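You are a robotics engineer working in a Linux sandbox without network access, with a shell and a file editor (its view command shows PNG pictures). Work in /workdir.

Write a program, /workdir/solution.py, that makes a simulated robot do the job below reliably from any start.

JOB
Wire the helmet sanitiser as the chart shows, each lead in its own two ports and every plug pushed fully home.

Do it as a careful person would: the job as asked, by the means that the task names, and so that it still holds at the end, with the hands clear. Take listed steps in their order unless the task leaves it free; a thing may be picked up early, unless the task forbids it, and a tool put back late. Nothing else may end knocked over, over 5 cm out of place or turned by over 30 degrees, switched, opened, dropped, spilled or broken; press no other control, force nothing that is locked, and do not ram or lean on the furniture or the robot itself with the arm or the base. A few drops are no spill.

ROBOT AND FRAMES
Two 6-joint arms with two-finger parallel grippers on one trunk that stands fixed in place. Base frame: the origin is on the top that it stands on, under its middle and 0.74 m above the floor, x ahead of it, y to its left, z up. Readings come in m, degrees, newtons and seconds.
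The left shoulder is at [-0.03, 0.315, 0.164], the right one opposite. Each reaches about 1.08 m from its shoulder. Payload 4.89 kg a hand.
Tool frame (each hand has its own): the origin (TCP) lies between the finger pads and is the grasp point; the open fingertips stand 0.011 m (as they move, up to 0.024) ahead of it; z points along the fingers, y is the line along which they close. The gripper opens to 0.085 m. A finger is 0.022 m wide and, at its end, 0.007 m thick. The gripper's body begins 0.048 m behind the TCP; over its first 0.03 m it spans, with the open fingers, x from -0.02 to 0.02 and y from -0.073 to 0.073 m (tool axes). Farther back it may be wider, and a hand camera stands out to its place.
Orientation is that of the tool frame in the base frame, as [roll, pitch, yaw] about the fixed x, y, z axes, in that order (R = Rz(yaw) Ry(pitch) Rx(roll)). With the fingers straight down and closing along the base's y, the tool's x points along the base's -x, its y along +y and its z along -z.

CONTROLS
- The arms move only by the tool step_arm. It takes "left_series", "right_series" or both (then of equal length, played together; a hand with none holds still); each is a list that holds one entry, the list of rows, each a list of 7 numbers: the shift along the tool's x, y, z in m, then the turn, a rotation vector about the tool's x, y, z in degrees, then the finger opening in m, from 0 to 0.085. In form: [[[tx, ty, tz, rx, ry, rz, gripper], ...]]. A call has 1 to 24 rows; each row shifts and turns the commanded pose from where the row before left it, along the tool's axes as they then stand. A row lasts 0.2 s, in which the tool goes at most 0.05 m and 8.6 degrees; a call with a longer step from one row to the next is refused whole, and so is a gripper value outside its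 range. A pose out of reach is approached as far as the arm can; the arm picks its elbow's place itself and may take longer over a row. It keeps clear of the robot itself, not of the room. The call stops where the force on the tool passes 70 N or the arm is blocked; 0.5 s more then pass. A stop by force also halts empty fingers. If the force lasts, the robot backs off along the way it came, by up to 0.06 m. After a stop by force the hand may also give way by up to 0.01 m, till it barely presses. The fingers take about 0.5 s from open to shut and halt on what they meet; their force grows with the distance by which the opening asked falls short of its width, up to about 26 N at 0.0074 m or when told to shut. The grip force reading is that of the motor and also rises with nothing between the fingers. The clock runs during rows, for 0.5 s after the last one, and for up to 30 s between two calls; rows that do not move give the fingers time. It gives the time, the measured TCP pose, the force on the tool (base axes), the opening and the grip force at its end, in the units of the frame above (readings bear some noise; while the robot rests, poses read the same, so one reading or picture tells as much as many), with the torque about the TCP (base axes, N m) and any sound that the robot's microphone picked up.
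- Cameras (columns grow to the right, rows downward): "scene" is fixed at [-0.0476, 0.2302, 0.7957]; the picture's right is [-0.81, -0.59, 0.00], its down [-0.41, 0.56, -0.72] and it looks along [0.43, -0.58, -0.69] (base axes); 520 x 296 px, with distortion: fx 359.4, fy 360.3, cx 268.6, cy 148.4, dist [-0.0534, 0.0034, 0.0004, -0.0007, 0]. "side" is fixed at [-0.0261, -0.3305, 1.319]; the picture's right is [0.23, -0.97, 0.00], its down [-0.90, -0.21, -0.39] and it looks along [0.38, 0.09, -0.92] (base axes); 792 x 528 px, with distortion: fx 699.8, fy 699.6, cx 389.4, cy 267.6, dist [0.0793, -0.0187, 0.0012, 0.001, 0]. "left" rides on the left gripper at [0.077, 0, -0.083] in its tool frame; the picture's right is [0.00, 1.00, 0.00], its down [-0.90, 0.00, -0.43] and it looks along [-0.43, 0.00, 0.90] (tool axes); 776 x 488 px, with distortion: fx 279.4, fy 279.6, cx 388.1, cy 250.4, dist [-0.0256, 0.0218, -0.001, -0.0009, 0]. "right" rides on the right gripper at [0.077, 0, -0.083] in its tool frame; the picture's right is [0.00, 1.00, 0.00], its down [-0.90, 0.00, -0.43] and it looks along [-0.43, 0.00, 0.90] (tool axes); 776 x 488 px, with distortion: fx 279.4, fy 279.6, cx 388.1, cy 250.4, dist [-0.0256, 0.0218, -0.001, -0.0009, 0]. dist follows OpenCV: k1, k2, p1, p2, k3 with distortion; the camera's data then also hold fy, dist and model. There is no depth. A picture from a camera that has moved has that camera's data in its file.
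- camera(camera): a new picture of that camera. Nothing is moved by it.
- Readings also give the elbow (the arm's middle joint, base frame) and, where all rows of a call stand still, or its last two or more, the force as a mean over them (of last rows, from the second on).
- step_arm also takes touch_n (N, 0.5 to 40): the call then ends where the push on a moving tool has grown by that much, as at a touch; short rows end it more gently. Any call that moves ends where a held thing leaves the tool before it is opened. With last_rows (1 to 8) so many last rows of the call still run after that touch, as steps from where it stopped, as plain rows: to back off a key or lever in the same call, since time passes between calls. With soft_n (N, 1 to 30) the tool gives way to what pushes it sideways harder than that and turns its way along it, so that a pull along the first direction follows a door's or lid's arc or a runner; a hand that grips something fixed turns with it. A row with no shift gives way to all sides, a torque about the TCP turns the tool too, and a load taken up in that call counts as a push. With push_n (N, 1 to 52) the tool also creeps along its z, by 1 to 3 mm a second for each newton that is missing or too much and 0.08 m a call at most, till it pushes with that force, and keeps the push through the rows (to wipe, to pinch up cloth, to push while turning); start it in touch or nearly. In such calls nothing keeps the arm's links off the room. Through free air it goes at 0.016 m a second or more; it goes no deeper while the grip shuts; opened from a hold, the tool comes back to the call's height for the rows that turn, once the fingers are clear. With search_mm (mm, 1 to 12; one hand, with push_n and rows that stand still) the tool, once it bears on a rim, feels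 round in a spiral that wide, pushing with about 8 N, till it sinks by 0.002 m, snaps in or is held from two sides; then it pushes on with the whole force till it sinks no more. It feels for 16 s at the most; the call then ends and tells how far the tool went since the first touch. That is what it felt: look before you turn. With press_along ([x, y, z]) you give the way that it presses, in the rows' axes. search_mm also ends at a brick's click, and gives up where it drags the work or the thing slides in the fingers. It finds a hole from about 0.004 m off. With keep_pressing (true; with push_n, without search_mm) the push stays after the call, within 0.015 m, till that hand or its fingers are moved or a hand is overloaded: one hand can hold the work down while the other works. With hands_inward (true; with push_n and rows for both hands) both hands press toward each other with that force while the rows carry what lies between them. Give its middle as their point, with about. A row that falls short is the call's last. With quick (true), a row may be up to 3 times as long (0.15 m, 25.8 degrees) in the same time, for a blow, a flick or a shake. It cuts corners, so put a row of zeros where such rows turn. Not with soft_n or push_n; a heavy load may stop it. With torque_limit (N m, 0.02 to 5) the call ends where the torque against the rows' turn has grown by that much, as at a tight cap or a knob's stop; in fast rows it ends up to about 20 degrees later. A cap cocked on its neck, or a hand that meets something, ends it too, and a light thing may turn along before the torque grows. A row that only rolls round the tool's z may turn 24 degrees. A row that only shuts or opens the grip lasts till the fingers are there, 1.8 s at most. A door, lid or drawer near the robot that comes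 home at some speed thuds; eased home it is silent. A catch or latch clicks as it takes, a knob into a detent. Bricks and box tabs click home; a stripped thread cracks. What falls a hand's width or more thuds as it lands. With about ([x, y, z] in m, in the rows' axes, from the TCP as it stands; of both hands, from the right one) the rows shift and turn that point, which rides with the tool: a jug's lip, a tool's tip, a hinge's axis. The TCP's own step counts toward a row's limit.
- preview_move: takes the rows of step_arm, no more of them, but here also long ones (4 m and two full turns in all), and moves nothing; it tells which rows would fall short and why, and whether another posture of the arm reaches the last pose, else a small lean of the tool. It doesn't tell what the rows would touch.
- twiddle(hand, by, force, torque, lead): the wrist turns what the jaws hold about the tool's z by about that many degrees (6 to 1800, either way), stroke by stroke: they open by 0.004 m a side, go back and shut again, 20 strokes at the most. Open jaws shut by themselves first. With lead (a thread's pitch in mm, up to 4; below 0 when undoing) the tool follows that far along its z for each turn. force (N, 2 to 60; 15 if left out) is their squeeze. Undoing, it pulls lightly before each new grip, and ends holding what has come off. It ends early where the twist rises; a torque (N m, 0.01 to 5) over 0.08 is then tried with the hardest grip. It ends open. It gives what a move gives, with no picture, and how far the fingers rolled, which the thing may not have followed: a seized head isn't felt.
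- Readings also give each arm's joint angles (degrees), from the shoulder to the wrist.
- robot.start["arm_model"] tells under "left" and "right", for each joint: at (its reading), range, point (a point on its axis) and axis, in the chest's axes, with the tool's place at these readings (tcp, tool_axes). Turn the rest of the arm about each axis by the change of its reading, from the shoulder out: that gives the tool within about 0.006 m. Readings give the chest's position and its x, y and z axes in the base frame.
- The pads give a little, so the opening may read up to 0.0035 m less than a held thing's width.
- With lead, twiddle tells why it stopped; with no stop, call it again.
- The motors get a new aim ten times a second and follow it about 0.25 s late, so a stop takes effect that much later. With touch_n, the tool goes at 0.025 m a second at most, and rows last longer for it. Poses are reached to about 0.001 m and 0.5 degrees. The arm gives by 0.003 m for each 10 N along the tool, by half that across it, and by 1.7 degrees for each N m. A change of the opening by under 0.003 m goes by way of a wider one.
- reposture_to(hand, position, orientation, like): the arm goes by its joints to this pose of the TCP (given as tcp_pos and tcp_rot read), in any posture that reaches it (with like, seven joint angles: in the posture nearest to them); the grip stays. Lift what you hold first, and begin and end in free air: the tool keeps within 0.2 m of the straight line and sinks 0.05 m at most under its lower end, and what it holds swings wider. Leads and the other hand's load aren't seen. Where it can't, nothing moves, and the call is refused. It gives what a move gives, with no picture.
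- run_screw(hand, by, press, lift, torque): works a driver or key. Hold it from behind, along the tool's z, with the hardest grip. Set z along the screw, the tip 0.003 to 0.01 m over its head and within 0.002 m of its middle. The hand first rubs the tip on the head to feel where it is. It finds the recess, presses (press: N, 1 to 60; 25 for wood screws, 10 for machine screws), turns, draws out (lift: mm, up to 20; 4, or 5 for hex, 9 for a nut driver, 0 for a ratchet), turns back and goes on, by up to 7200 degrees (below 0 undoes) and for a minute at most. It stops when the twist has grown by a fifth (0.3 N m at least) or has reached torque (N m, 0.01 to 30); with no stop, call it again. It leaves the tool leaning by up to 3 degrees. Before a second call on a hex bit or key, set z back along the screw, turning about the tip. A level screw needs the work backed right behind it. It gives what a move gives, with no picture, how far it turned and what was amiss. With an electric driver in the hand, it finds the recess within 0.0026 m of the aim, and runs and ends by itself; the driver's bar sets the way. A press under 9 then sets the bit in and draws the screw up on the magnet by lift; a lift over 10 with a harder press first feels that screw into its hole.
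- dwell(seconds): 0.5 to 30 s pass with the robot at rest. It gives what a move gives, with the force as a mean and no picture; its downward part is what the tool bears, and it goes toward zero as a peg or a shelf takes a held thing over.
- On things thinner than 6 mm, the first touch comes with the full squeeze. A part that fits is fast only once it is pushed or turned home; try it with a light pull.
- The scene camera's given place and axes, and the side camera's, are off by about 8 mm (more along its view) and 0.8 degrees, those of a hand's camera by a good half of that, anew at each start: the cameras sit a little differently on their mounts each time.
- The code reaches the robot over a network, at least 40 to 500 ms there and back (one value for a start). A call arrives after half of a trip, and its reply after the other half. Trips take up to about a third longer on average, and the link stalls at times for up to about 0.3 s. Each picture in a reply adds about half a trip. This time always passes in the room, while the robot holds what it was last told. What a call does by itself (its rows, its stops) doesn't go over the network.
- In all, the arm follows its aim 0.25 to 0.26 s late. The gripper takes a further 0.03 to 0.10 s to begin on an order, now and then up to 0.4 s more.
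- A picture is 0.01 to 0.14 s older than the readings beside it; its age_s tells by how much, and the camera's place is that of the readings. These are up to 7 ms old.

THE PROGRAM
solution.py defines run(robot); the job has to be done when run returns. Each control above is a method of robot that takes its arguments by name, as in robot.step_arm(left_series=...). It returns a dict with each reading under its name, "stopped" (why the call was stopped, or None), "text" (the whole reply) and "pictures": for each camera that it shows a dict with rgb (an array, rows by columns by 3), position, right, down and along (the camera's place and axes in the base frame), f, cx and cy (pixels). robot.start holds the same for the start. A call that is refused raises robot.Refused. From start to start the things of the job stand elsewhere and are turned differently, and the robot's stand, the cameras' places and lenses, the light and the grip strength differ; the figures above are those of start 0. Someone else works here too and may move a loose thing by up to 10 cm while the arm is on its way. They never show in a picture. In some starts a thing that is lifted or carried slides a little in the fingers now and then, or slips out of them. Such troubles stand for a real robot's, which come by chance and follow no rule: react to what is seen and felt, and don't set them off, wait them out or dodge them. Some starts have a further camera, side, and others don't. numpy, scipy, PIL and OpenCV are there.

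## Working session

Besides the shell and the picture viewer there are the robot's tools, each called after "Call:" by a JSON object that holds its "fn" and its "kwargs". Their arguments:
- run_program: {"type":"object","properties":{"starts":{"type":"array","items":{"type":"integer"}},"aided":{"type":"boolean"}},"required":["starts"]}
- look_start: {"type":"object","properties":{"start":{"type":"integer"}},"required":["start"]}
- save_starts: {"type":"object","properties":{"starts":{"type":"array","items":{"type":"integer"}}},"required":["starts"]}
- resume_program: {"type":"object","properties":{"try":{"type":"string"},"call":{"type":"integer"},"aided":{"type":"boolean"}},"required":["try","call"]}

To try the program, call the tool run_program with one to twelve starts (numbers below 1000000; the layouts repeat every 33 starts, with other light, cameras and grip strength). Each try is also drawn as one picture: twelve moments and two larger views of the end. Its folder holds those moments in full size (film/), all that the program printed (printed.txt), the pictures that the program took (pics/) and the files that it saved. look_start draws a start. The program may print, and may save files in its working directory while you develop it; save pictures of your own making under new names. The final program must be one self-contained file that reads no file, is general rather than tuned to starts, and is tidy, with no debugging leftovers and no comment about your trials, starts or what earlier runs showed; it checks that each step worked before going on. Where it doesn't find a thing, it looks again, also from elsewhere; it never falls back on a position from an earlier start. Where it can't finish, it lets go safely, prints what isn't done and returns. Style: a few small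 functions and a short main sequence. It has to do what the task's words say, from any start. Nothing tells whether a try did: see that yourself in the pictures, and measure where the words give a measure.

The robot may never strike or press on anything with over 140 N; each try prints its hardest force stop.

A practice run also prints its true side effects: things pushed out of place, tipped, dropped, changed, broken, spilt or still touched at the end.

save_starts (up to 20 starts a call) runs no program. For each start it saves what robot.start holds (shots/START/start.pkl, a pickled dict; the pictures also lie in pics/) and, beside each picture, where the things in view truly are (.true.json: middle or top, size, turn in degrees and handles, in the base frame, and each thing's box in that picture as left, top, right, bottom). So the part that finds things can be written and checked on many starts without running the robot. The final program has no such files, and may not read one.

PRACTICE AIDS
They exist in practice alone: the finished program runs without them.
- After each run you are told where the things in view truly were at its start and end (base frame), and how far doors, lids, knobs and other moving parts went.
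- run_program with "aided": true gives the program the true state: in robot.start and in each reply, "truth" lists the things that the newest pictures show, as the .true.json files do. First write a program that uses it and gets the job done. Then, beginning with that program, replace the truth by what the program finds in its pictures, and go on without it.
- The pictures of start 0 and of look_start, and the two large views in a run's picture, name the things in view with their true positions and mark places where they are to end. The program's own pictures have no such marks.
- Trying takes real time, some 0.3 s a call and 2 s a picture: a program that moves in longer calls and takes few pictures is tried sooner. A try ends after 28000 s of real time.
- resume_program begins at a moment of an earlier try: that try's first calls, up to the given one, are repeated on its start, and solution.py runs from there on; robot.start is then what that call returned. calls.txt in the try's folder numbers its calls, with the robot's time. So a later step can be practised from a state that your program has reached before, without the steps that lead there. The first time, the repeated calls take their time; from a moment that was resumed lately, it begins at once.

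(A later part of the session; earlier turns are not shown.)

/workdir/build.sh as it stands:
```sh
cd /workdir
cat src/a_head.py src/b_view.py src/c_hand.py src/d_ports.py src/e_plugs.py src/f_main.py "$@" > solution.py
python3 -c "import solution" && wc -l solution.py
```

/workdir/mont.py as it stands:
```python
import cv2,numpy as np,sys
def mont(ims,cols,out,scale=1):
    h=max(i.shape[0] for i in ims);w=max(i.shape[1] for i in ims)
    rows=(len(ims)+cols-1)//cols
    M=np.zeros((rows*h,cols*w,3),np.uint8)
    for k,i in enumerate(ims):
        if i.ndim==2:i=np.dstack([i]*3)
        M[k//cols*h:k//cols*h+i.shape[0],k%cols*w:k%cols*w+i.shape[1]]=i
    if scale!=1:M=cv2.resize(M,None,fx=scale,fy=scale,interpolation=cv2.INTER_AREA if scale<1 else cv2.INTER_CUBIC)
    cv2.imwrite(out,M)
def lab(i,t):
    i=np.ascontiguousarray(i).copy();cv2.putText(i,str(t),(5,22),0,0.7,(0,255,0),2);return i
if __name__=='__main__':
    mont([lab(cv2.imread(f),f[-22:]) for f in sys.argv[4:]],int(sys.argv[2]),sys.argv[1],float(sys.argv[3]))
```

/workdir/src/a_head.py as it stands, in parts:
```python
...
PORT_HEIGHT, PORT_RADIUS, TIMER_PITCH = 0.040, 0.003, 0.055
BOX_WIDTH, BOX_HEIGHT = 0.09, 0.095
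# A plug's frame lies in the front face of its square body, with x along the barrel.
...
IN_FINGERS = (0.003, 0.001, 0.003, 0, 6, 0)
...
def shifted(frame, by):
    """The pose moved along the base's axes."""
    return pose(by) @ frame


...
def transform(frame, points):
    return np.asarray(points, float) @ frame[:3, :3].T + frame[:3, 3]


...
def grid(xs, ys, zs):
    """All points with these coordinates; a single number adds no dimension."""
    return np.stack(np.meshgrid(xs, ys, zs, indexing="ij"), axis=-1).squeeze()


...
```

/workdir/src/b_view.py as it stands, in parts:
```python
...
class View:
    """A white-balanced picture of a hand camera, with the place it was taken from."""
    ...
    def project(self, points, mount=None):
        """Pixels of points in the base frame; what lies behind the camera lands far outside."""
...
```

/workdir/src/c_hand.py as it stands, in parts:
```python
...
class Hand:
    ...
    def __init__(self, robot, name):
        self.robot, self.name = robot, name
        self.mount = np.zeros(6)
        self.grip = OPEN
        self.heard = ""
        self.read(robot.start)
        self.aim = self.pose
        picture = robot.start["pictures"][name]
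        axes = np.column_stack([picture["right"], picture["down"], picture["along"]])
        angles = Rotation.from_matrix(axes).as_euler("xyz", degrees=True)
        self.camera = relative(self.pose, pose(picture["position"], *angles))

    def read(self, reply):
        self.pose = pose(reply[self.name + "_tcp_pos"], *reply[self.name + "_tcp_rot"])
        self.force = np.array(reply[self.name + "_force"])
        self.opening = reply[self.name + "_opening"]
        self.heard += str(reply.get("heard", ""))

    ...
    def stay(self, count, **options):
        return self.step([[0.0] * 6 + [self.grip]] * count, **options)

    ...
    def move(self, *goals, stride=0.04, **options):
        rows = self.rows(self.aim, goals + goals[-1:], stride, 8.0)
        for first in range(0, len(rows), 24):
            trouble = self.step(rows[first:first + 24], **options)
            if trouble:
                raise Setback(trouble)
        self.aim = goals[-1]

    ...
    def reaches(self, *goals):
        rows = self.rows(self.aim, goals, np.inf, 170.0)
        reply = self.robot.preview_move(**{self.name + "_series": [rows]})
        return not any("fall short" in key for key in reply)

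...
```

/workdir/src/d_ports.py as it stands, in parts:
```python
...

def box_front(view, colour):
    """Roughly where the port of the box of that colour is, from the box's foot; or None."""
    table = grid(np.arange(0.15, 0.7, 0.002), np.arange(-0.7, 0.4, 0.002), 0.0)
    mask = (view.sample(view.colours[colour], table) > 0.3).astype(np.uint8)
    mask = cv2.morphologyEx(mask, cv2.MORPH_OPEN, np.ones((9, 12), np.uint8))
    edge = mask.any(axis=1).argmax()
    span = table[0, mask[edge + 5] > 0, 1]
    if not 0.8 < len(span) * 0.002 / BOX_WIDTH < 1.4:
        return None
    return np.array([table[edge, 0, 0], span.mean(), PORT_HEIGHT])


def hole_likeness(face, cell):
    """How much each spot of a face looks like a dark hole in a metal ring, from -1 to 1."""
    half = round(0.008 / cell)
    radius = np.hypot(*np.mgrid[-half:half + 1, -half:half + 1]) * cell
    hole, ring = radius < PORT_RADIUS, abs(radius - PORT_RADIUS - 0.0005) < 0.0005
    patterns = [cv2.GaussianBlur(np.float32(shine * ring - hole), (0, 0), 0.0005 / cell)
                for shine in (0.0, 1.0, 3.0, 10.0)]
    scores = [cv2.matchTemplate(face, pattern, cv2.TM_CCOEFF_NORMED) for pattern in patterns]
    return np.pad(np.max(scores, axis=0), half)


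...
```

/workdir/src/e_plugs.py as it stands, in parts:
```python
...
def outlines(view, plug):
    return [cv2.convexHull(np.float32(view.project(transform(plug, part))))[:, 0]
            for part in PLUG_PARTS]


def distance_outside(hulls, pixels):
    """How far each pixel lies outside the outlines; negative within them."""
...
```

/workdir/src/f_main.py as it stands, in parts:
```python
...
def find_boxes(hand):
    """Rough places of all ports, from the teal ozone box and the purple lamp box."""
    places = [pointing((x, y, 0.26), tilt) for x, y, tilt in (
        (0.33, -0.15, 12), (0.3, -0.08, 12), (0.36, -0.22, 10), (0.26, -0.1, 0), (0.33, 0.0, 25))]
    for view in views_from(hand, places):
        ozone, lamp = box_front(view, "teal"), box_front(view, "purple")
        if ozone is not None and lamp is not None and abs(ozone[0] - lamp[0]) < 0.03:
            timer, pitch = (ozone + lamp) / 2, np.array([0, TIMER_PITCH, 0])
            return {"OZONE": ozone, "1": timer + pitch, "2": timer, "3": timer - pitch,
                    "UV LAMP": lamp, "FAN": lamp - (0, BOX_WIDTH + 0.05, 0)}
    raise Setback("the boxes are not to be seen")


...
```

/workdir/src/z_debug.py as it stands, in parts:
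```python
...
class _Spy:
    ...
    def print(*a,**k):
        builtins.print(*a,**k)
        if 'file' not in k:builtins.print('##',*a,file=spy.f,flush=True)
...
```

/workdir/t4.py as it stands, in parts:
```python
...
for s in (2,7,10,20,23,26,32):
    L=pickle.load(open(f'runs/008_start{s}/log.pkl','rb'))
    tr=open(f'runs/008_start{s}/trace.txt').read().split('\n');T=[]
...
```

View /workdir/v/a.png

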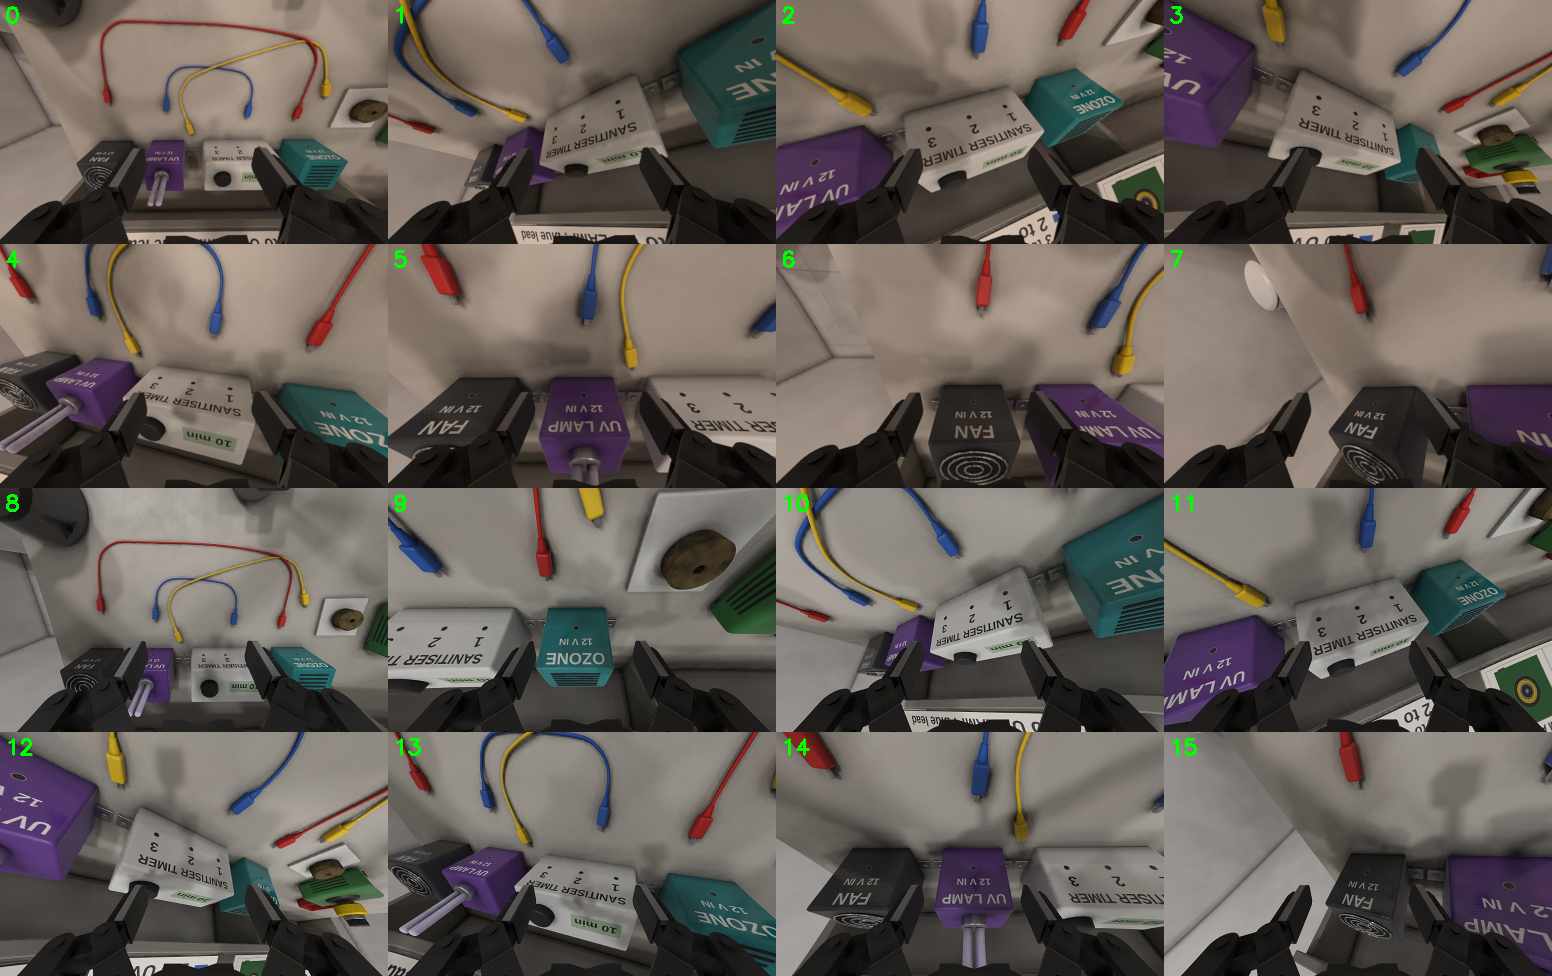

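```bash
cd /workdir && grep -n "take_stock" runs/009_start2/trace.txt | head -3 | cut -c1-50; awk '/take_stock/{f=1} f' runs/009_start2/trace.txt | cut -c1-260 | head -48; grep -E "fit_plug|gap_at|press_home" runs/009_start2/trace.txt | cut -c1-200 | tail -n +8
```

```text
86:60 reaches<views_from<take_stock l every row is
87:61 move<views_from<take_stock l 8  63.0 [ 319.7
88:62 views_from<take_stock<next_plug PIC 17 r(316
60 reaches<views_from<take_stock l every row is in reach
61 move<views_from<take_stock l 8  63.0 [ 319.7 -115.   249.5] [179.9, -4.0, 179.9] f [-0.5, 1.3, 0.3] o 0.0852 0.0  
62 views_from<take_stock<next_plug PIC 17 r(316,136,7;11,0) r(365,-321,7;6,0) y(335,47,7;-10,0) y(278,-277,7;-13,-1) b(280,-17,7;1,0) b(294,-218,7;4,0)
62   # find_loose red (379.4,-319.7,7.0|0.0,0.0,3.4) (332.9,138.1,7.0|0.0,0.0,11.9)
62   # find_loose blue (296.4,-16.6,7.0|0.0,0.0,1.9) (309.5,-217.2,7.0|0.0,0.0,2.6)
62   # find_loose yellow (350.8,44.1,7.0|0.0,0.0,-9.4) (292.8,-279.3,7.0|0.0,0.0,-13.0)
62   # bother FAN 0.53
62   # bother 1 2.42
62   # bother 2 0.10
62   # bother UV LAMP 0.39
62   # bother OZONE 5.98
62   # bother 3 0.51
63 reaches<plan_carry<next_plug l every row is in reach
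64 move<pick_up<next_plug l 7  65.9 [276.7 -16.9  82.4] [-179.9, 7.8, -178.2] f [-0.6, -0.1, -0.2] o 0.0281 0.1  
65 refit<pick_up<next_plug PIC 18 r(316,136,7;11,0) r(365,-321,7;6,0) y(335,47,7;-10,0) y(278,-277,7;-13,-1) b(280,-17,7;1,0) b(294,-218,7;4,0)
65   # fit_plug refit blue (295.6,-16.7,7.0|0.0,0.0,1.0) d(-0.9,-0.1,0.0|0.0,0.0,-0.9) err 0.009
66 move<pick_up<next_plug l 2 {'touch_n': 6} 68.5 [275.1 -17.4  46.5] [-179.9, 7.8, -179.1] f [-0.6, 0.0, 0.4] o 0.0281 0.0  
67 refit<pick_up<next_plug PIC 19 r(316,136,7;11,0) r(365,-321,7;6,0) y(335,47,7;-10,0) y(278,-277,7;-13,-1) b(280,-17,7;1,0) b(294,-218,7;4,0)
67   # fit_plug refit blue (294.8,-16.9,7.0|0.0,0.0,1.2) d(-0.7,-0.2,0.0|0.0,0.0,0.2) err 0.022
68 move<feel<pick_up l 6 {'touch_n': 5} 70.5 [273.9 -17.   26.7] [-180.0, 7.8, -179.1] f [-0.4, -0.3, 0.1] o 0.0281 0.2  
69 set_grip<pick_up<next_plug l 2  71.8 [273.9 -17.   26.9] [-180.0, 7.8, -178.6] f [-1.4, -0.1, 0.3] o 0.0139 40.8  
70 refit<pick_up<next_plug PIC 20 r(316,136,7;11,0) r(365,-321,7;6,0) y(335,47,7;-10,0) y(278,-277,7;-13,-1) b(280,-17,7;1,0) b(294,-218,7;4,0)
70   # fit_plug refit blue (294.6,-16.6,7.0|0.0,0.0,1.4) d(-0.2,0.3,0.0|0.0,0.0,0.2) err 0.017
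71 move<pick_up<next_plug l 5  73.7 [272.6 -16.7  85.3] [-180.0, 7.8, -178.6] f [0.7, -0.6, 0.3] o 0.0139 41.0  
72 move<next_plug l 5  75.3 [340.4 -46.   85.1] [-180.0, 8.0, 179.8] f [0.0, 0.3, -0.8] o 0.0139 40.5  
73 move<plug_in<next_plug l 3  76.5 [347.2 -45.7  61.1] [-180.0, 7.9, 179.8] f [-0.5, -0.9, -0.5] o 0.0139 40.6  
74 refit<plug_in<next_plug PIC 21 r(316,136,7;11,0) r(365,-321,7;6,0) y(335,47,7;-10,0) y(278,-277,7;-13,-1) b(354,-46,41;0,0) b(294,-218,7;0,0)
74   # fit_plug refit blue (374.0,-45.7,37.0|0.0,-4.9,-0.2) d(6.1,0.2,-4.2|0.0,-4.8,0.0) err 0.014
75 move<plug_in<next_plug l 2  77.8 [355.3 -45.3  60.5] [-180.0, 7.9, 179.8] f [0.2, -0.8, -0.5] o 0.0139 40.8  
76 press_home<plug_in<next_plug l 5 {'push_n': 18, 'search_mm': 6} 81.5 [368.9 -44.9  61. ] [-179.9, 5.5, 179.8] f [-0.5, 0.1, 0.3] o 0.0139 40.7 stopped in row 5 (left hand): it sank and bears again, or is held from two sides; the commanded pose is now th {'t
77 set_grip<plug_in<next_plug l 2  82.7 [368.9 -44.9  60.9] [-179.9, 5.5, 179.8] f [0.1, 0.5, 0.1] o 0.0277 0.0  
78 move<rise<plug_in l 3  83.9 [365.4 -44.9  89.9] [-179.8, 5.5, 179.8] f [-0.1, -0.6, 0.2] o 0.0277 0.0  
79 plug_in<next_plug PIC 22 r(316,136,7;11,0) r(365,-321,7;6,0) y(335,47,7;-10,0) y(278,-277,7;-13,-1) b(375,-45,41;0,-2) b(294,-218,7;0,0)
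79   # fit_plug gap_at blue (390.2,-45.0,40.3|0.0,0.0,0.0) d(0.5,0.2,0.0|0.0,0.0,0.0) err 0.022
79   # gap_at blue -0.5
80 move<rise<plug_in l 5  85.8 [360.9 -44.1 148.9] [-179.8, 5.5, 179.8] f [-0.5, 0.5, 0.2] o 0.0277 0.1  
81 reaches<views_from<take_stock l every row is in reach
82 move<views_from<take_stock l 5  87.5 [ 318.6 -114.8  249.4] [180.0, -3.8, 179.9] f [-0.8, -0.2, -0.5] o 0.0277 0.1  
83 views_from<take_stock<next_plug PIC 23 r(316,136,7;11,0) r(365,-321,7;6,0) y(335,47,7;-10,0) y(278,-277,7;-13,-1) b(375,-45,41;0,-2) b(294,-218,7;0,0)
83   # find_loose red (379.8,-319.8,7.0|0.0,0.0,3.5) (332.9,138.4,7.0|0.0,0.0,12.0)
83   # find_loose blue (310.0,-218.0,7.0|0.0,0.0,-1.2)
83   # find_loose yellow (351.0,44.3,7.0|0.0,0.0,-9.1) (293.2,-279.5,7.0|0.0,0.0,-13.0)
83   # bother FAN 0.53
83   # bother 1 1.30
83   # bother UV LAMP 0.09
83   # bother OZONE 6.01
83   # bother 3 0.51
84 reaches<plan_carry<next_plug l every row is in reach
86   # fit_plug refit blue (309.7,-217.8,7.0|0.0,0.0,-0.3) d(-0.3,0.2,0.0|0.0,0.0,0.9) err 0.012
88   # fit_plug refit blue (308.9,-218.0,7.0|0.0,0.0,-0.1) d(-0.7,-0.2,0.0|0.0,0.0,0.2) err 0.014
91   # fit_plug refit blue (309.1,-217.9,7.0|0.0,0.0,0.2) d(0.2,0.1,0.0|0.0,0.0,0.3) err 0.022
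95   # fit_plug refit blue (370.6,-226.4,38.6|-0.1,-2.3,0.2) d(2.9,-0.1,-1.8|0.0,-2.2,-0.0) err 0.015
97 press_home<plug_in<next_plug l 5 {'push_n': 18, 'search_mm': 6} 106.2 [ 368.2 -225.3   61.5] [179.1, 5.1, 179.7] f [-2.2, 0.4, 0.5] o 0.0141 40.8 stopped in row 5 (left hand): it sank and bears aga
100   # fit_plug gap_at blue (390.3,-225.2,40.1|0.0,0.0,0.0) d(0.5,0.2,0.0|0.0,0.0,0.0) err 0.011
100   # gap_at blue -0.51
107   # fit_plug refit yellow (292.9,-280.2,7.0|0.0,0.0,-13.1) d(-0.0,-0.8,0.0|0.0,0.0,-0.1) err 0.009
109   # fit_plug refit yellow (292.3,-280.1,7.0|0.0,0.0,-12.9) d(-0.6,-0.1,0.0|0.0,0.0,0.2) err 0.010
112   # fit_plug refit yellow (292.3,-279.9,7.0|0.0,0.0,-13.2) d(-0.1,0.3,0.0|0.0,0.0,-0.2) err 0.022
116   # fit_plug refit yellow (370.3,-100.5,39.3|0.1,-1.1,-0.1) d(1.5,0.1,-1.1|0.0,-1.1,-0.0) err 0.015
119 press_home<plug_in<next_plug l 5 {'push_n': 18, 'search_mm': 6} 133.5 [368.2 -99.9  61.9] [179.9, 5.1, 179.7] f [-1.6, 0.5, -0.4] o 0.0142 40.0 stopped in row 5 (left hand): it sank and bears agai
122   # fit_plug gap_at yellow (390.5,-100.2,40.3|0.0,0.0,0.0) d(1.0,-0.4,0.0|0.0,0.0,0.0) err 0.009
122   # gap_at yellow -0.99
129   # fit_plug refit red (380.0,-319.9,7.0|0.0,0.0,4.9) d(0.4,0.1,0.0|0.0,0.0,1.4) err 0.015
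131   # fit_plug refit red (379.4,-319.6,7.0|0.0,0.0,5.4) d(-0.6,0.3,0.0|0.0,0.0,0.4) err 0.025
134   # fit_plug refit red (379.6,-319.7,7.0|0.0,0.0,5.5) d(0.2,-0.1,0.0|0.0,0.0,0.1) err 0.033
138   # fit_plug refit red (369.9,-365.5,38.5|-0.1,-3.6,-0.0) d(3.0,0.3,-1.8|0.0,-3.8,0.0) err 0.019
140 press_home<plug_in<next_plug l 5 {'push_n': 18, 'search_mm': 6} 158.0 [ 368.3 -365.2   61.1] [178.8, 5.8, 179.6] f [-1.6, 0.4, -0.3] o 0.0141 40.8 stopped in row 5 (left hand): it sank and bears a
143   # fit_plug gap_at red (391.2,-365.0,40.2|0.0,0.0,0.0) d(1.8,0.4,0.0|0.0,0.0,0.0) err 0.055
143   # gap_at red -1.75
150   # fit_plug refit yellow (349.3,44.2,7.0|0.0,0.0,-12.9) d(-1.8,0.6,0.0|0.0,0.0,-0.6) err 0.015
152   # fit_plug refit yellow (348.6,44.2,7.0|0.0,0.0,-13.0) d(-0.6,-0.2,0.0|0.0,0.0,-0.1) err 0.011
155   # fit_plug refit yellow (348.2,43.6,7.0|0.0,0.0,-12.7) d(-0.3,-0.6,0.0|0.0,0.0,0.2) err 0.018
166   # fit_plug refit red (331.4,138.8,7.0|0.0,0.0,11.2) d(-0.8,0.5,0.0|0.0,0.0,-1.2) err 0.009
168   # fit_plug refit red (330.7,138.7,7.0|0.0,0.0,11.3) d(-0.7,0.0,0.0|0.0,0.0,0.1) err 0.012
171   # fit_plug refit red (330.5,138.9,7.0|0.0,0.0,11.6) d(-0.1,0.3,0.0|0.0,0.0,0.3) err 0.015
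175   # fit_plug refit red (374.0,9.6,36.9|0.2,-4.2,0.1) d(4.9,0.1,-3.5|0.0,-4.5,0.0) err 0.009
178 press_home<plug_in<next_plug l 5 {'push_n': 18, 'search_mm': 6} 205.5 [369.1   9.7  61.8] [178.7, 5.4, 179.3] f [-0.9, -0.9, 0.0] o 0.0139 41.0 stopped in row 5 (left hand): it sank and bears agai
181   # fit_plug gap_at red (389.8,10.1,40.4|0.0,0.0,0.0) d(-0.1,0.7,0.0|0.0,0.0,0.0) err 0.022
181   # gap_at red 0.13
188   # fit_plug refit yellow (339.4,66.6,7.0|0.0,0.0,-33.9) d(-1.2,-0.3,0.0|0.0,0.0,-1.0) err 0.012
190   # fit_plug refit yellow (339.0,66.9,7.0|0.0,0.0,-33.4) d(-0.5,-0.1,0.0|0.0,0.0,0.5) err 0.010
193   # fit_plug refit yellow (338.1,66.2,7.0|0.0,0.0,-34.1) d(-0.4,-1.0,0.0|0.0,0.0,-0.7) err 0.012
197   # fit_plug refit yellow (370.2,135.2,38.4|0.2,-2.3,0.0) d(1.9,0.2,-1.1|-0.0,-2.4,0.0) err 0.012
199 press_home<plug_in<next_plug l 5 {'push_n': 18, 'search_mm': 6} 230.4 [368.3 135.4  61.5] [-178.5, 5.7, -179.5] f [-1.1, -0.6, -0.3] o 0.014 40.8 stopped in row 5 (left hand): it sank and bears ag
202   # fit_plug gap_at yellow (390.4,134.7,39.6|0.0,0.0,0.0) d(-0.1,-0.0,0.0|0.0,0.0,0.0) err 0.019
202   # gap_at yellow 0.11
```

```bash
cd /workdir && tail -1 runs/009_start0/trace.txt; tail -3 runs/009_start0/calls.txt | cut -c1-400; python3 mont.py v/a.png 3 0.6 $(ls runs/009_start23/pics/0*_right.png | tail -n +2) runs/009_start0/pics/006_right.png; grep press_home runs/009_start2/trace.txt | cut -c250-
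```

```text
25 move<views_from<survey r 5  22.5 [ 390.7 -377.4  100.6] [179.9, 24.9, 180.0] f [0.1, -0.3, -0.1] o 0.0852 0.1  {'right hand out of reach, approached as far as the arm can': "row 2 (row 2: the arm would meet the robot's body; short by 0.029 m and 0.0 degrees)"}
23 21.2 s camera
24 21.6 s preview_move
25 22.5 s step_arm
 now th {'the left tool went since the first touch': [0.0074, 0.0001, 0.0009], 'heard': 'snap'}
 is now th {'the left tool went since the first touch': [0.0067, -0.0002, 0.0011], 'heard': 'snap'}
is now th {'the left tool went since the first touch': [0.0073, 0.0002, 0.001], 'heard': 'snap'}
se is now th {'the left tool went since the first touch': [0.0072, -0.0001, 0.0008], 'heard': 'snap'}
is now th {'the left tool went since the first touch': [0.0072, 0.0, 0.0007], 'heard': 'snap'}
e is now th {'the left tool went since the first touch': [0.0073, 0.0004, 0.0009], 'heard': 'snap'}
```

View /workdir/v/a.png

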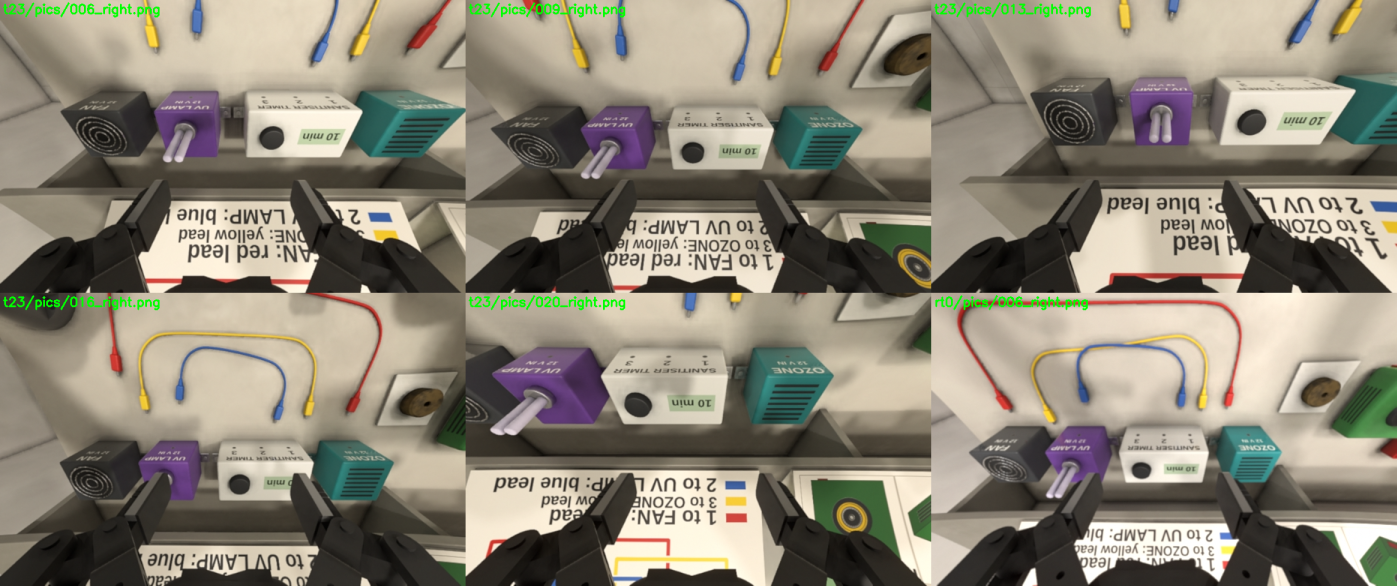

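View /workdir/runs/009_start2/film.png

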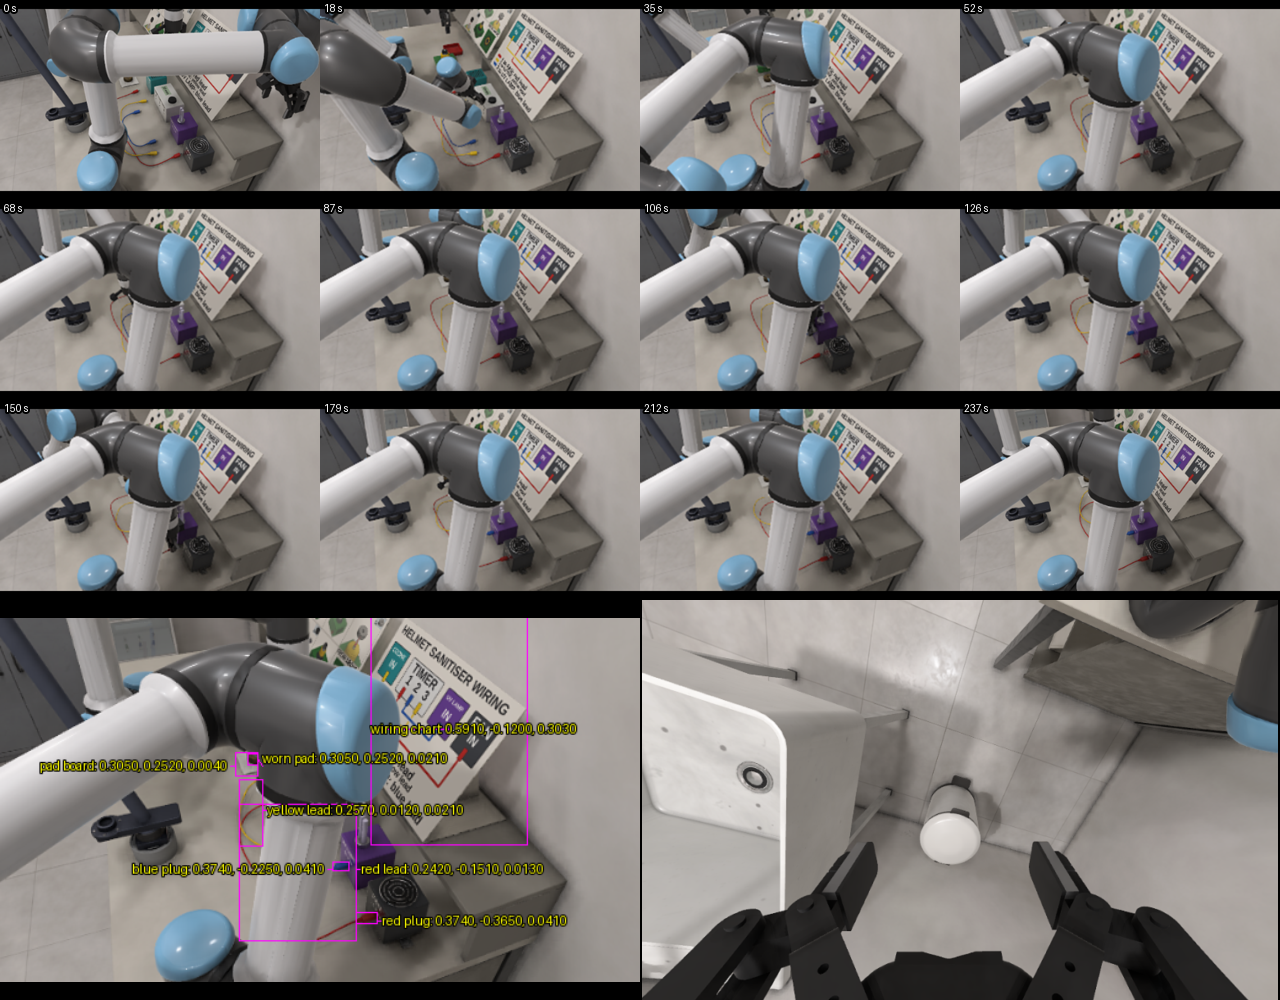

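```bash
cd /workdir && cat > lib.py <<'E'
import pickle,glob,re,time,json,sys,os
exec(''.join(open(f'/workdir/src/{f}.py').read() for f in ('a_head','b_view','c_hand','d_ports','e_plugs','f_main')))
from mont import mont,lab
np.set_printoptions(precision=1,suppress=True,linewidth=200)
def fp(T):
    return '(%.1f,%.1f,%.1f|%.1f,%.1f,%.1f)'%(*T[:3,3]*1000,*Rotation.from_matrix(T[:3,:3]).as_euler('xyz',degrees=True))
class Run:
    def __init__(s,d):
        s.d=d=d if d.startswith('runs') else 'runs/'+d
        D=pickle.load(open(d+'/log.pkl','rb'));s.log=D['log'];s.fits=D['fits']
        s.files=[f for f in sorted(glob.glob(d+'/pics/*.png'),key=lambda f:int(os.path.basename(f).split('_')[0])) if '/000_' not in f]
    def bgr(s,i):return cv2.imread(s.files[i])
    def view(s,i,mount=None):
        l=s.log[i];return View(dict(l['pic'],rgb=s.bgr(i)[...,::-1]),l['given'],l['mount'] if mount is None else mount)
    def draw(s,i,plugs,sc=4,half=60):
        v=s.view(i);c=v.project(transform(plugs[0],(-0.018,0,0))).astype(int);im=np.pad(s.bgr(i),((half,half),(half,half),(0,0)))
        c=np.clip(c,0,[775,487])
        im=cv2.resize(im[c[1]:c[1]+2*half,c[0]:c[0]+2*half],None,fx=sc,fy=sc,interpolation=cv2.INTER_CUBIC)
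        for p,col in zip(plugs,[(0,255,0),(255,255,255),(255,0,255)]):
            for h in outlines(v,p):cv2.polylines(im,[np.int32((h-c+half+0.5)*sc)],True,col,1)
        return lab(im,i)
E
cat > t5.py <<'E'
from lib import *
ims=[]
for r,idx in (('009_start23',range(5)),('009_start0',[0]),('009_start2',[0,1])):
    R=Run(r)
    for i in idx:
        v=R.view(i,np.zeros(6));ims.append(np.uint8(np.dstack([v.colours['purple'],v.colours['teal'],v.grey/600])*255))
        for c in('teal','purple'):
            mask=cv2.morphologyEx(np.uint8(v.colours[c]>0.3),cv2.MORPH_OPEN,np.ones((3,3),np.uint8))
            blob=max(cv2.findContours(mask,cv2.RETR_EXTERNAL,cv2.CHAIN_APPROX_NONE)[0],key=cv2.contourArea)[:,0]
            def miss(p):
                co=grid((p[0],p[0]+p[2]),(p[1]-.045,p[1]+.045),(0,.095)).reshape(-1,3)
                return distance_outside([cv2.convexHull(np.float32(v.project(co)))[:,0]],blob)
            p0=least_squares(lambda p:v.project([p[0]+.04,p[1],.05])-blob.mean(0),[.4,-.1]).x
            f=least_squares(miss,[*p0,.08],diff_step=1e-3,loss='cauchy',f_scale=2)
            print(r,i,c,p0*1000,f.x*1000,np.mean(abs(f.fun)<4))
mont(ims,3,'v/a.png',0.5)
E
python3 t5.py
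```

```text
009_start23 0 teal [346.3 158.3] [348.8 133.4  76.5] 0.5388026607538803
009_start23 0 purple [ 343.2 -228.2] [ 368.4 -227.6   58.3] 0.4303571428571429
009_start23 1 teal [332.4 144.4] [344.6 135.4  80.6] 0.6696588868940754
009_start23 1 purple [ 339.6 -237.2] [ 344.9 -226.4   81. ] 0.5721649484536082
009_start23 2 teal [357.5 147.6] [345.1  79.6  79.4] 0.3572593800978793
009_start23 2 purple [ 356.2 -226.6] [ 365.1 -225.8   61.4] 0.8535911602209945
009_start23 3 teal [339.1 148.7] [345.9 135.7  80.8] 0.6975806451612904
009_start23 3 purple [ 346.5 -227.3] [ 346.1 -226.6   81.2] 0.7613636363636364
009_start23 4 teal [332.5 143.7] [343.1 136.3  81.5] 0.6241721854304636
009_start23 4 purple [ 338.1 -248.4] [ 351.  -225.1   75. ] 0.48255813953488375
009_start0 0 teal [437.1  29. ] [440.4  26.5  75.9] 0.7859531772575251
009_start0 0 purple [ 443.5 -335.1] [ 440.3 -326.2   67.6] 0.6233062330623306
009_start2 0 teal [384.6 138.8] [395.7 122.2  76. ] 0.5166994106090373
009_start2 0 purple [ 398.7 -234.1] [ 395.5 -228.9   75.2] 0.5149253731343284
009_start2 1 teal [383.3 127.5] [394.  126.5  62.7] 0.667447306791569
009_start2 1 purple [ 370.2 -239.1] [ 392.6 -220.3   -0. ] 0.43875
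```

View /workdir/v/a.png

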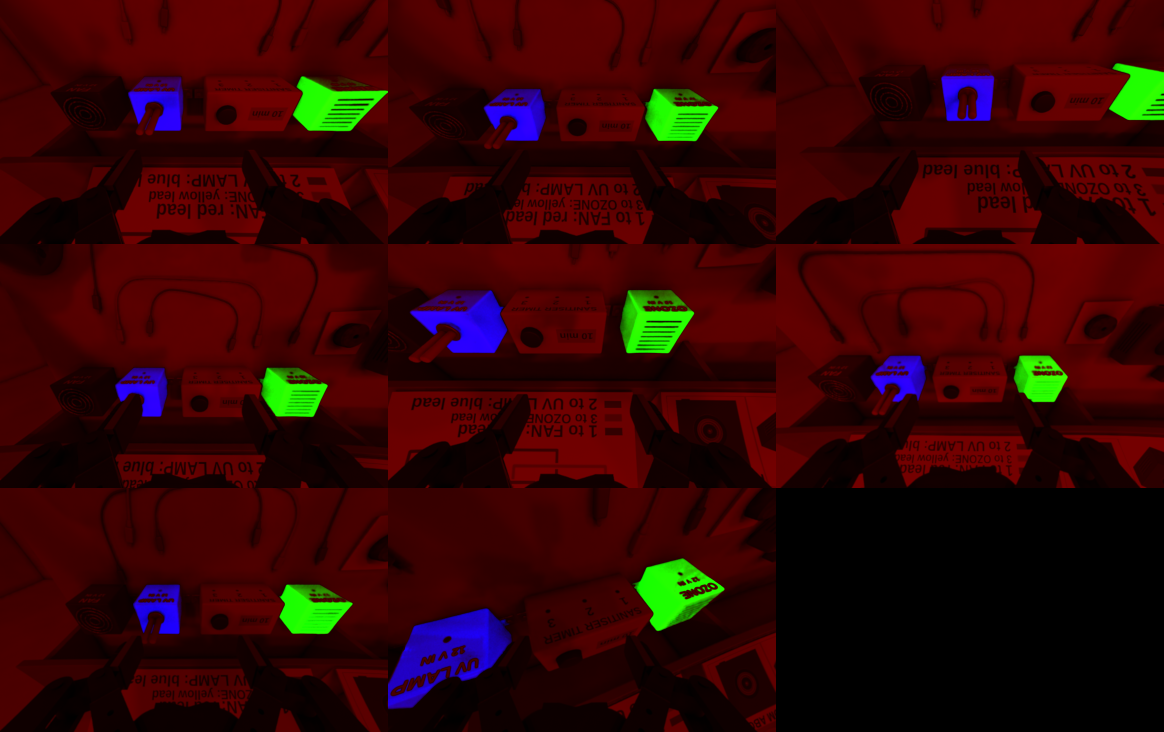

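```bash
cd /workdir && python3 - <<'E'
s=open('src/d_ports.py').read()
a=s.index('def box_front');b=s.index('def hole_likeness')
s=s[:a]+'''def box_front(view, colour):
    """Roughly where the port of the box of that colour is; None unless all the box is seen."""
    def extent(pixels):
        return np.r_[pixels.min(axis=0), pixels.max(axis=0)]

    mask = np.uint8(view.colours[colour] > 0.4)
    blobs = cv2.findContours(mask, cv2.RETR_EXTERNAL, cv2.CHAIN_APPROX_SIMPLE)[0]
    if not blobs:
        return None
    seen = extent(max(blobs, key=cv2.contourArea)[:, 0])
    box = grid((0, BOX_DEPTH), (-BOX_WIDTH / 2, BOX_WIDTH / 2), (0, BOX_HEIGHT)).reshape(-1, 3)
    fit = least_squares(lambda foot: extent(view.project(box + (*foot, 0))) - seen,
                        view.given[:2, 3] + (0.15, 0))
    return np.r_[fit.x, PORT_HEIGHT] if np.abs(fit.fun).max() < 8 else None


'''+s[b:]
open('src/d_ports.py','w').write(s)
s=open('src/a_head.py').read()
s=s.replace("BOX_WIDTH, BOX_HEIGHT = 0.09, 0.095","BOX_DEPTH, BOX_WIDTH, BOX_HEIGHT = 0.08, 0.09, 0.095")
open('src/a_head.py','w').write(s)
E
cat > t5.py <<'E'
from lib import *
def sh(v):return [None if (b:=box_front(v,c)) is None else b[:2]*1000 for c in('teal','purple')]
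for r,idx in (('009_start23',range(5)),('009_start0',[0]),('009_start2',[0,1])):
    R=Run(r)
    for i in idx:print(r,i,sh(R.view(i,np.zeros(6))))
for s in (0,2,3,7,10,15,20,23,26,32):
    p=pickle.load(open(f'runs/008_start{s}/log.pkl','rb'))[0]['pic']
    G=np.eye(4);G[:3]=np.column_stack([p['right'],p['down'],p['along'],p['position']])
    print(s,sh(View(p,G,np.zeros(6))))
R=Run('009_start2');ims=[]
for f in R.fits:
    if f['freedom']==IN_FINGERS:
        k=R.fits[[id(x) for x in R.fits].index(id(f))-1]
        ims+=[R.draw(k['i'],[k['fit']],3,70),R.draw(f['i'],[f['guess'],f['fit']],3,70)]
mont(ims,4,'v/a.png')
E
python3 t5.py
```

```text
009_start23 0 [None, array([ 348.4, -227.8])]
009_start23 1 [array([345.4, 137. ]), array([ 345.6, -226.5])]
009_start23 2 [None, None]
009_start23 3 [array([346.7, 136.9]), array([ 346.7, -225.9])]
009_start23 4 [array([344.4, 136.3]), array([ 346.9, -228.3])]
009_start0 0 [array([439.8,  24. ]), array([ 441.3, -328.8])]
009_start2 0 [None, array([ 395.2, -229.3])]
009_start2 1 [array([400.3, 131.3]), None]
0 [None, None]
2 [array([393.2, 124.7]), array([ 393.1, -225. ])]
3 [None, None]
7 [array([397.2,  90. ]), array([ 396.4, -274.5])]
10 [array([394. ,  34.2]), array([ 399.3, -325.6])]
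15 [None, None]
20 [array([401.2, 139.4]), array([ 401. , -233.8])]
23 [None, array([ 345.6, -225.2])]
26 [array([389.8, 140.3]), array([ 392.2, -221.4])]
32 [array([347. , 131.9]), array([ 342., -231.])]
```

View /workdir/v/a.png

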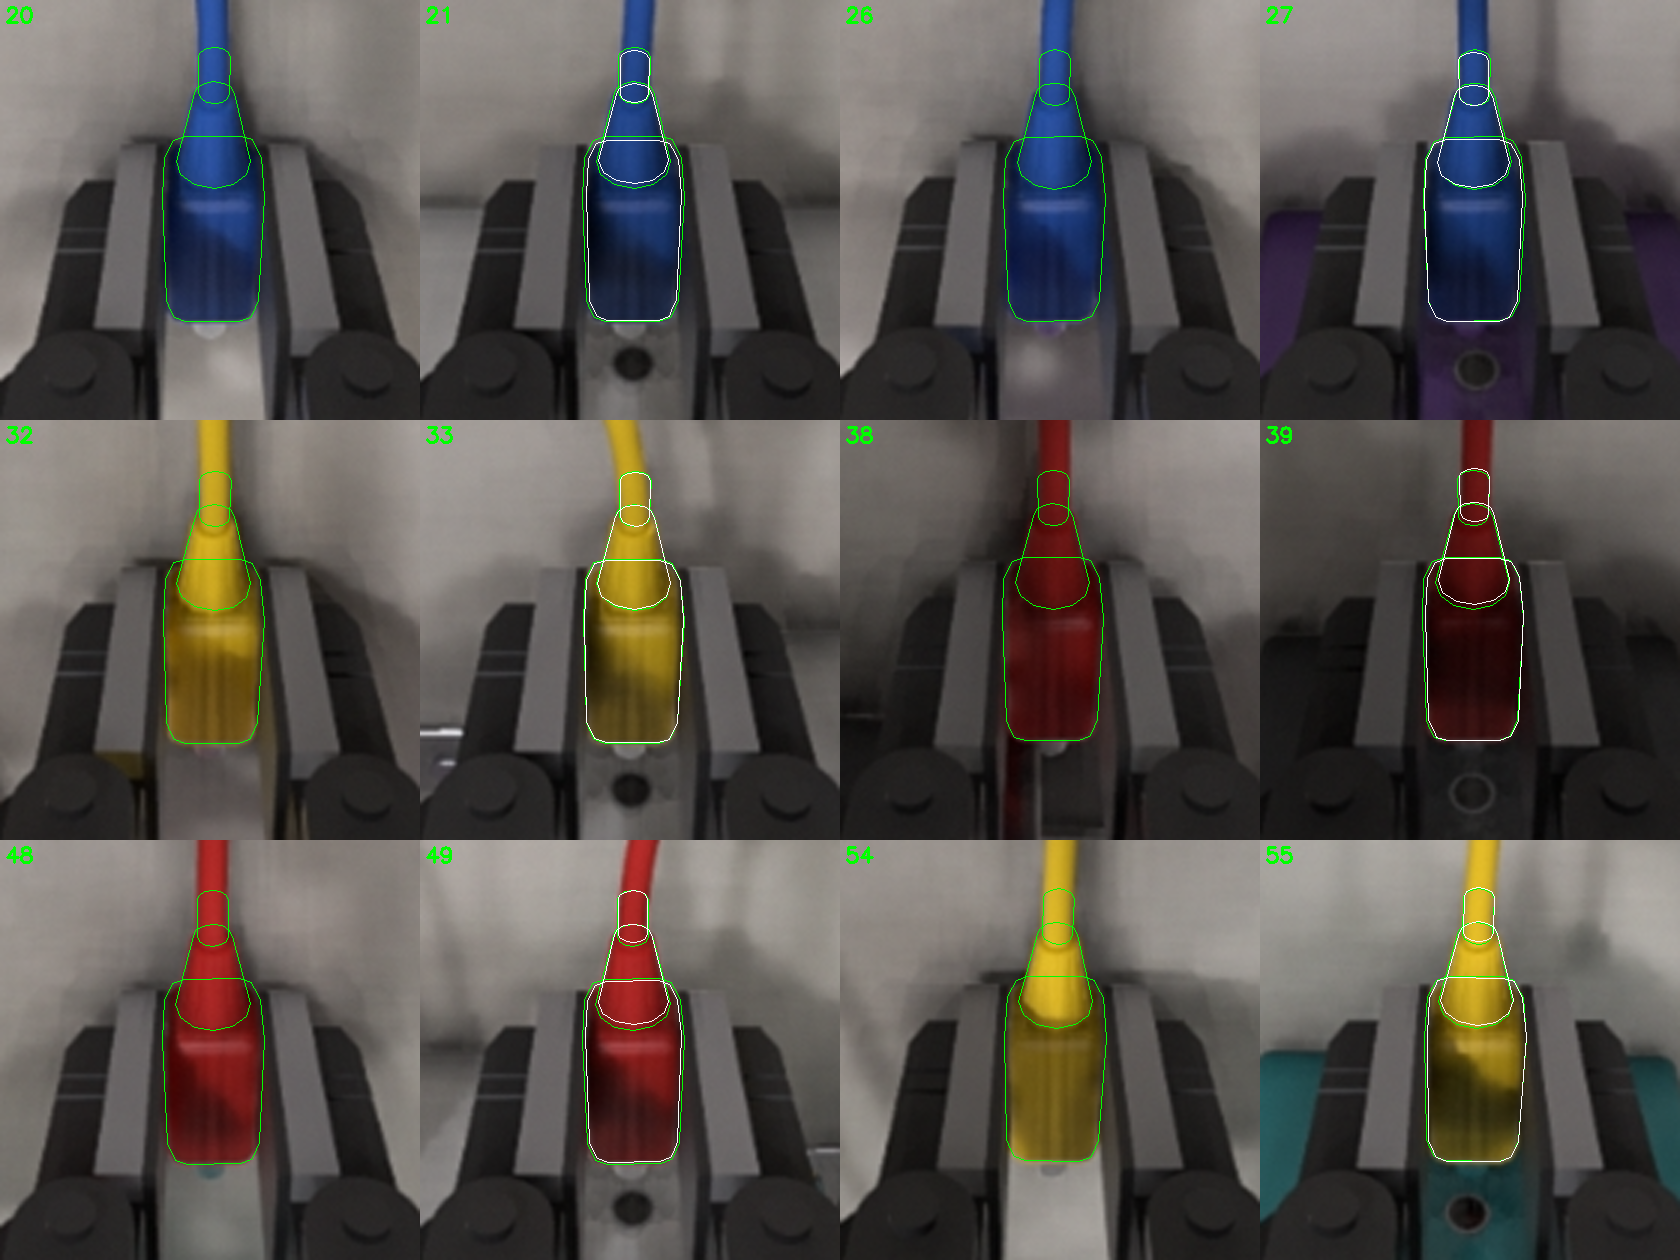

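```bash
cd /workdir && python3 - <<'E'
s=open('src/c_hand.py').read()
s=s.replace('''        rows = self.rows(self.aim, goals, np.inf, 170.0)
''','''        finest_first = (self.rows(self.aim, goals, 0.015 * n, 4.0 * n) for n in range(1, 45))
        rows = next(rows for rows in finest_first if len(rows) <= 24)
''')
open('src/c_hand.py','w').write(s)
s=open('src/f_main.py').read()
s=s.replace("(0.33, -0.15, 12), (0.3, -0.08, 12), (0.36, -0.22, 10), (0.26, -0.1, 0), (0.33, 0.0, 25))]","(0.31, -0.11, 14), (0.34, -0.21, 12), (0.3, -0.03, 18), (0.38, -0.3, 10), (0.3, 0.05, 20))]")
open('src/f_main.py','w').write(s)
E
cat > src/y_exp.py <<'E'

_K=[0]
def press_home(hand):
    hand.heard = ""
    _K[0]+=1
    start=hand.aim
    if _K[0]%2:
        for d in (7,10,13,16,18,20):hand.move(shifted(start,(d/1000,0,0)),stride=0.002)
        hand.move(shifted(start,(0.015,0,0)))
    if "snap" not in hand.heard:
        tip=hand.aim[:3,:3].T@np.array([0.025,0,-0.02])
        hand.stay(5, push_n=18, search_mm=6, press_along=hand.aim[0, :3].tolist(),about=tip.tolist())
        hand.aim = hand.pose
    return "snap" in hand.heard
E
sh build.sh src/y_exp.py src/z_debug.py
```

```text
793 solution.py
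```

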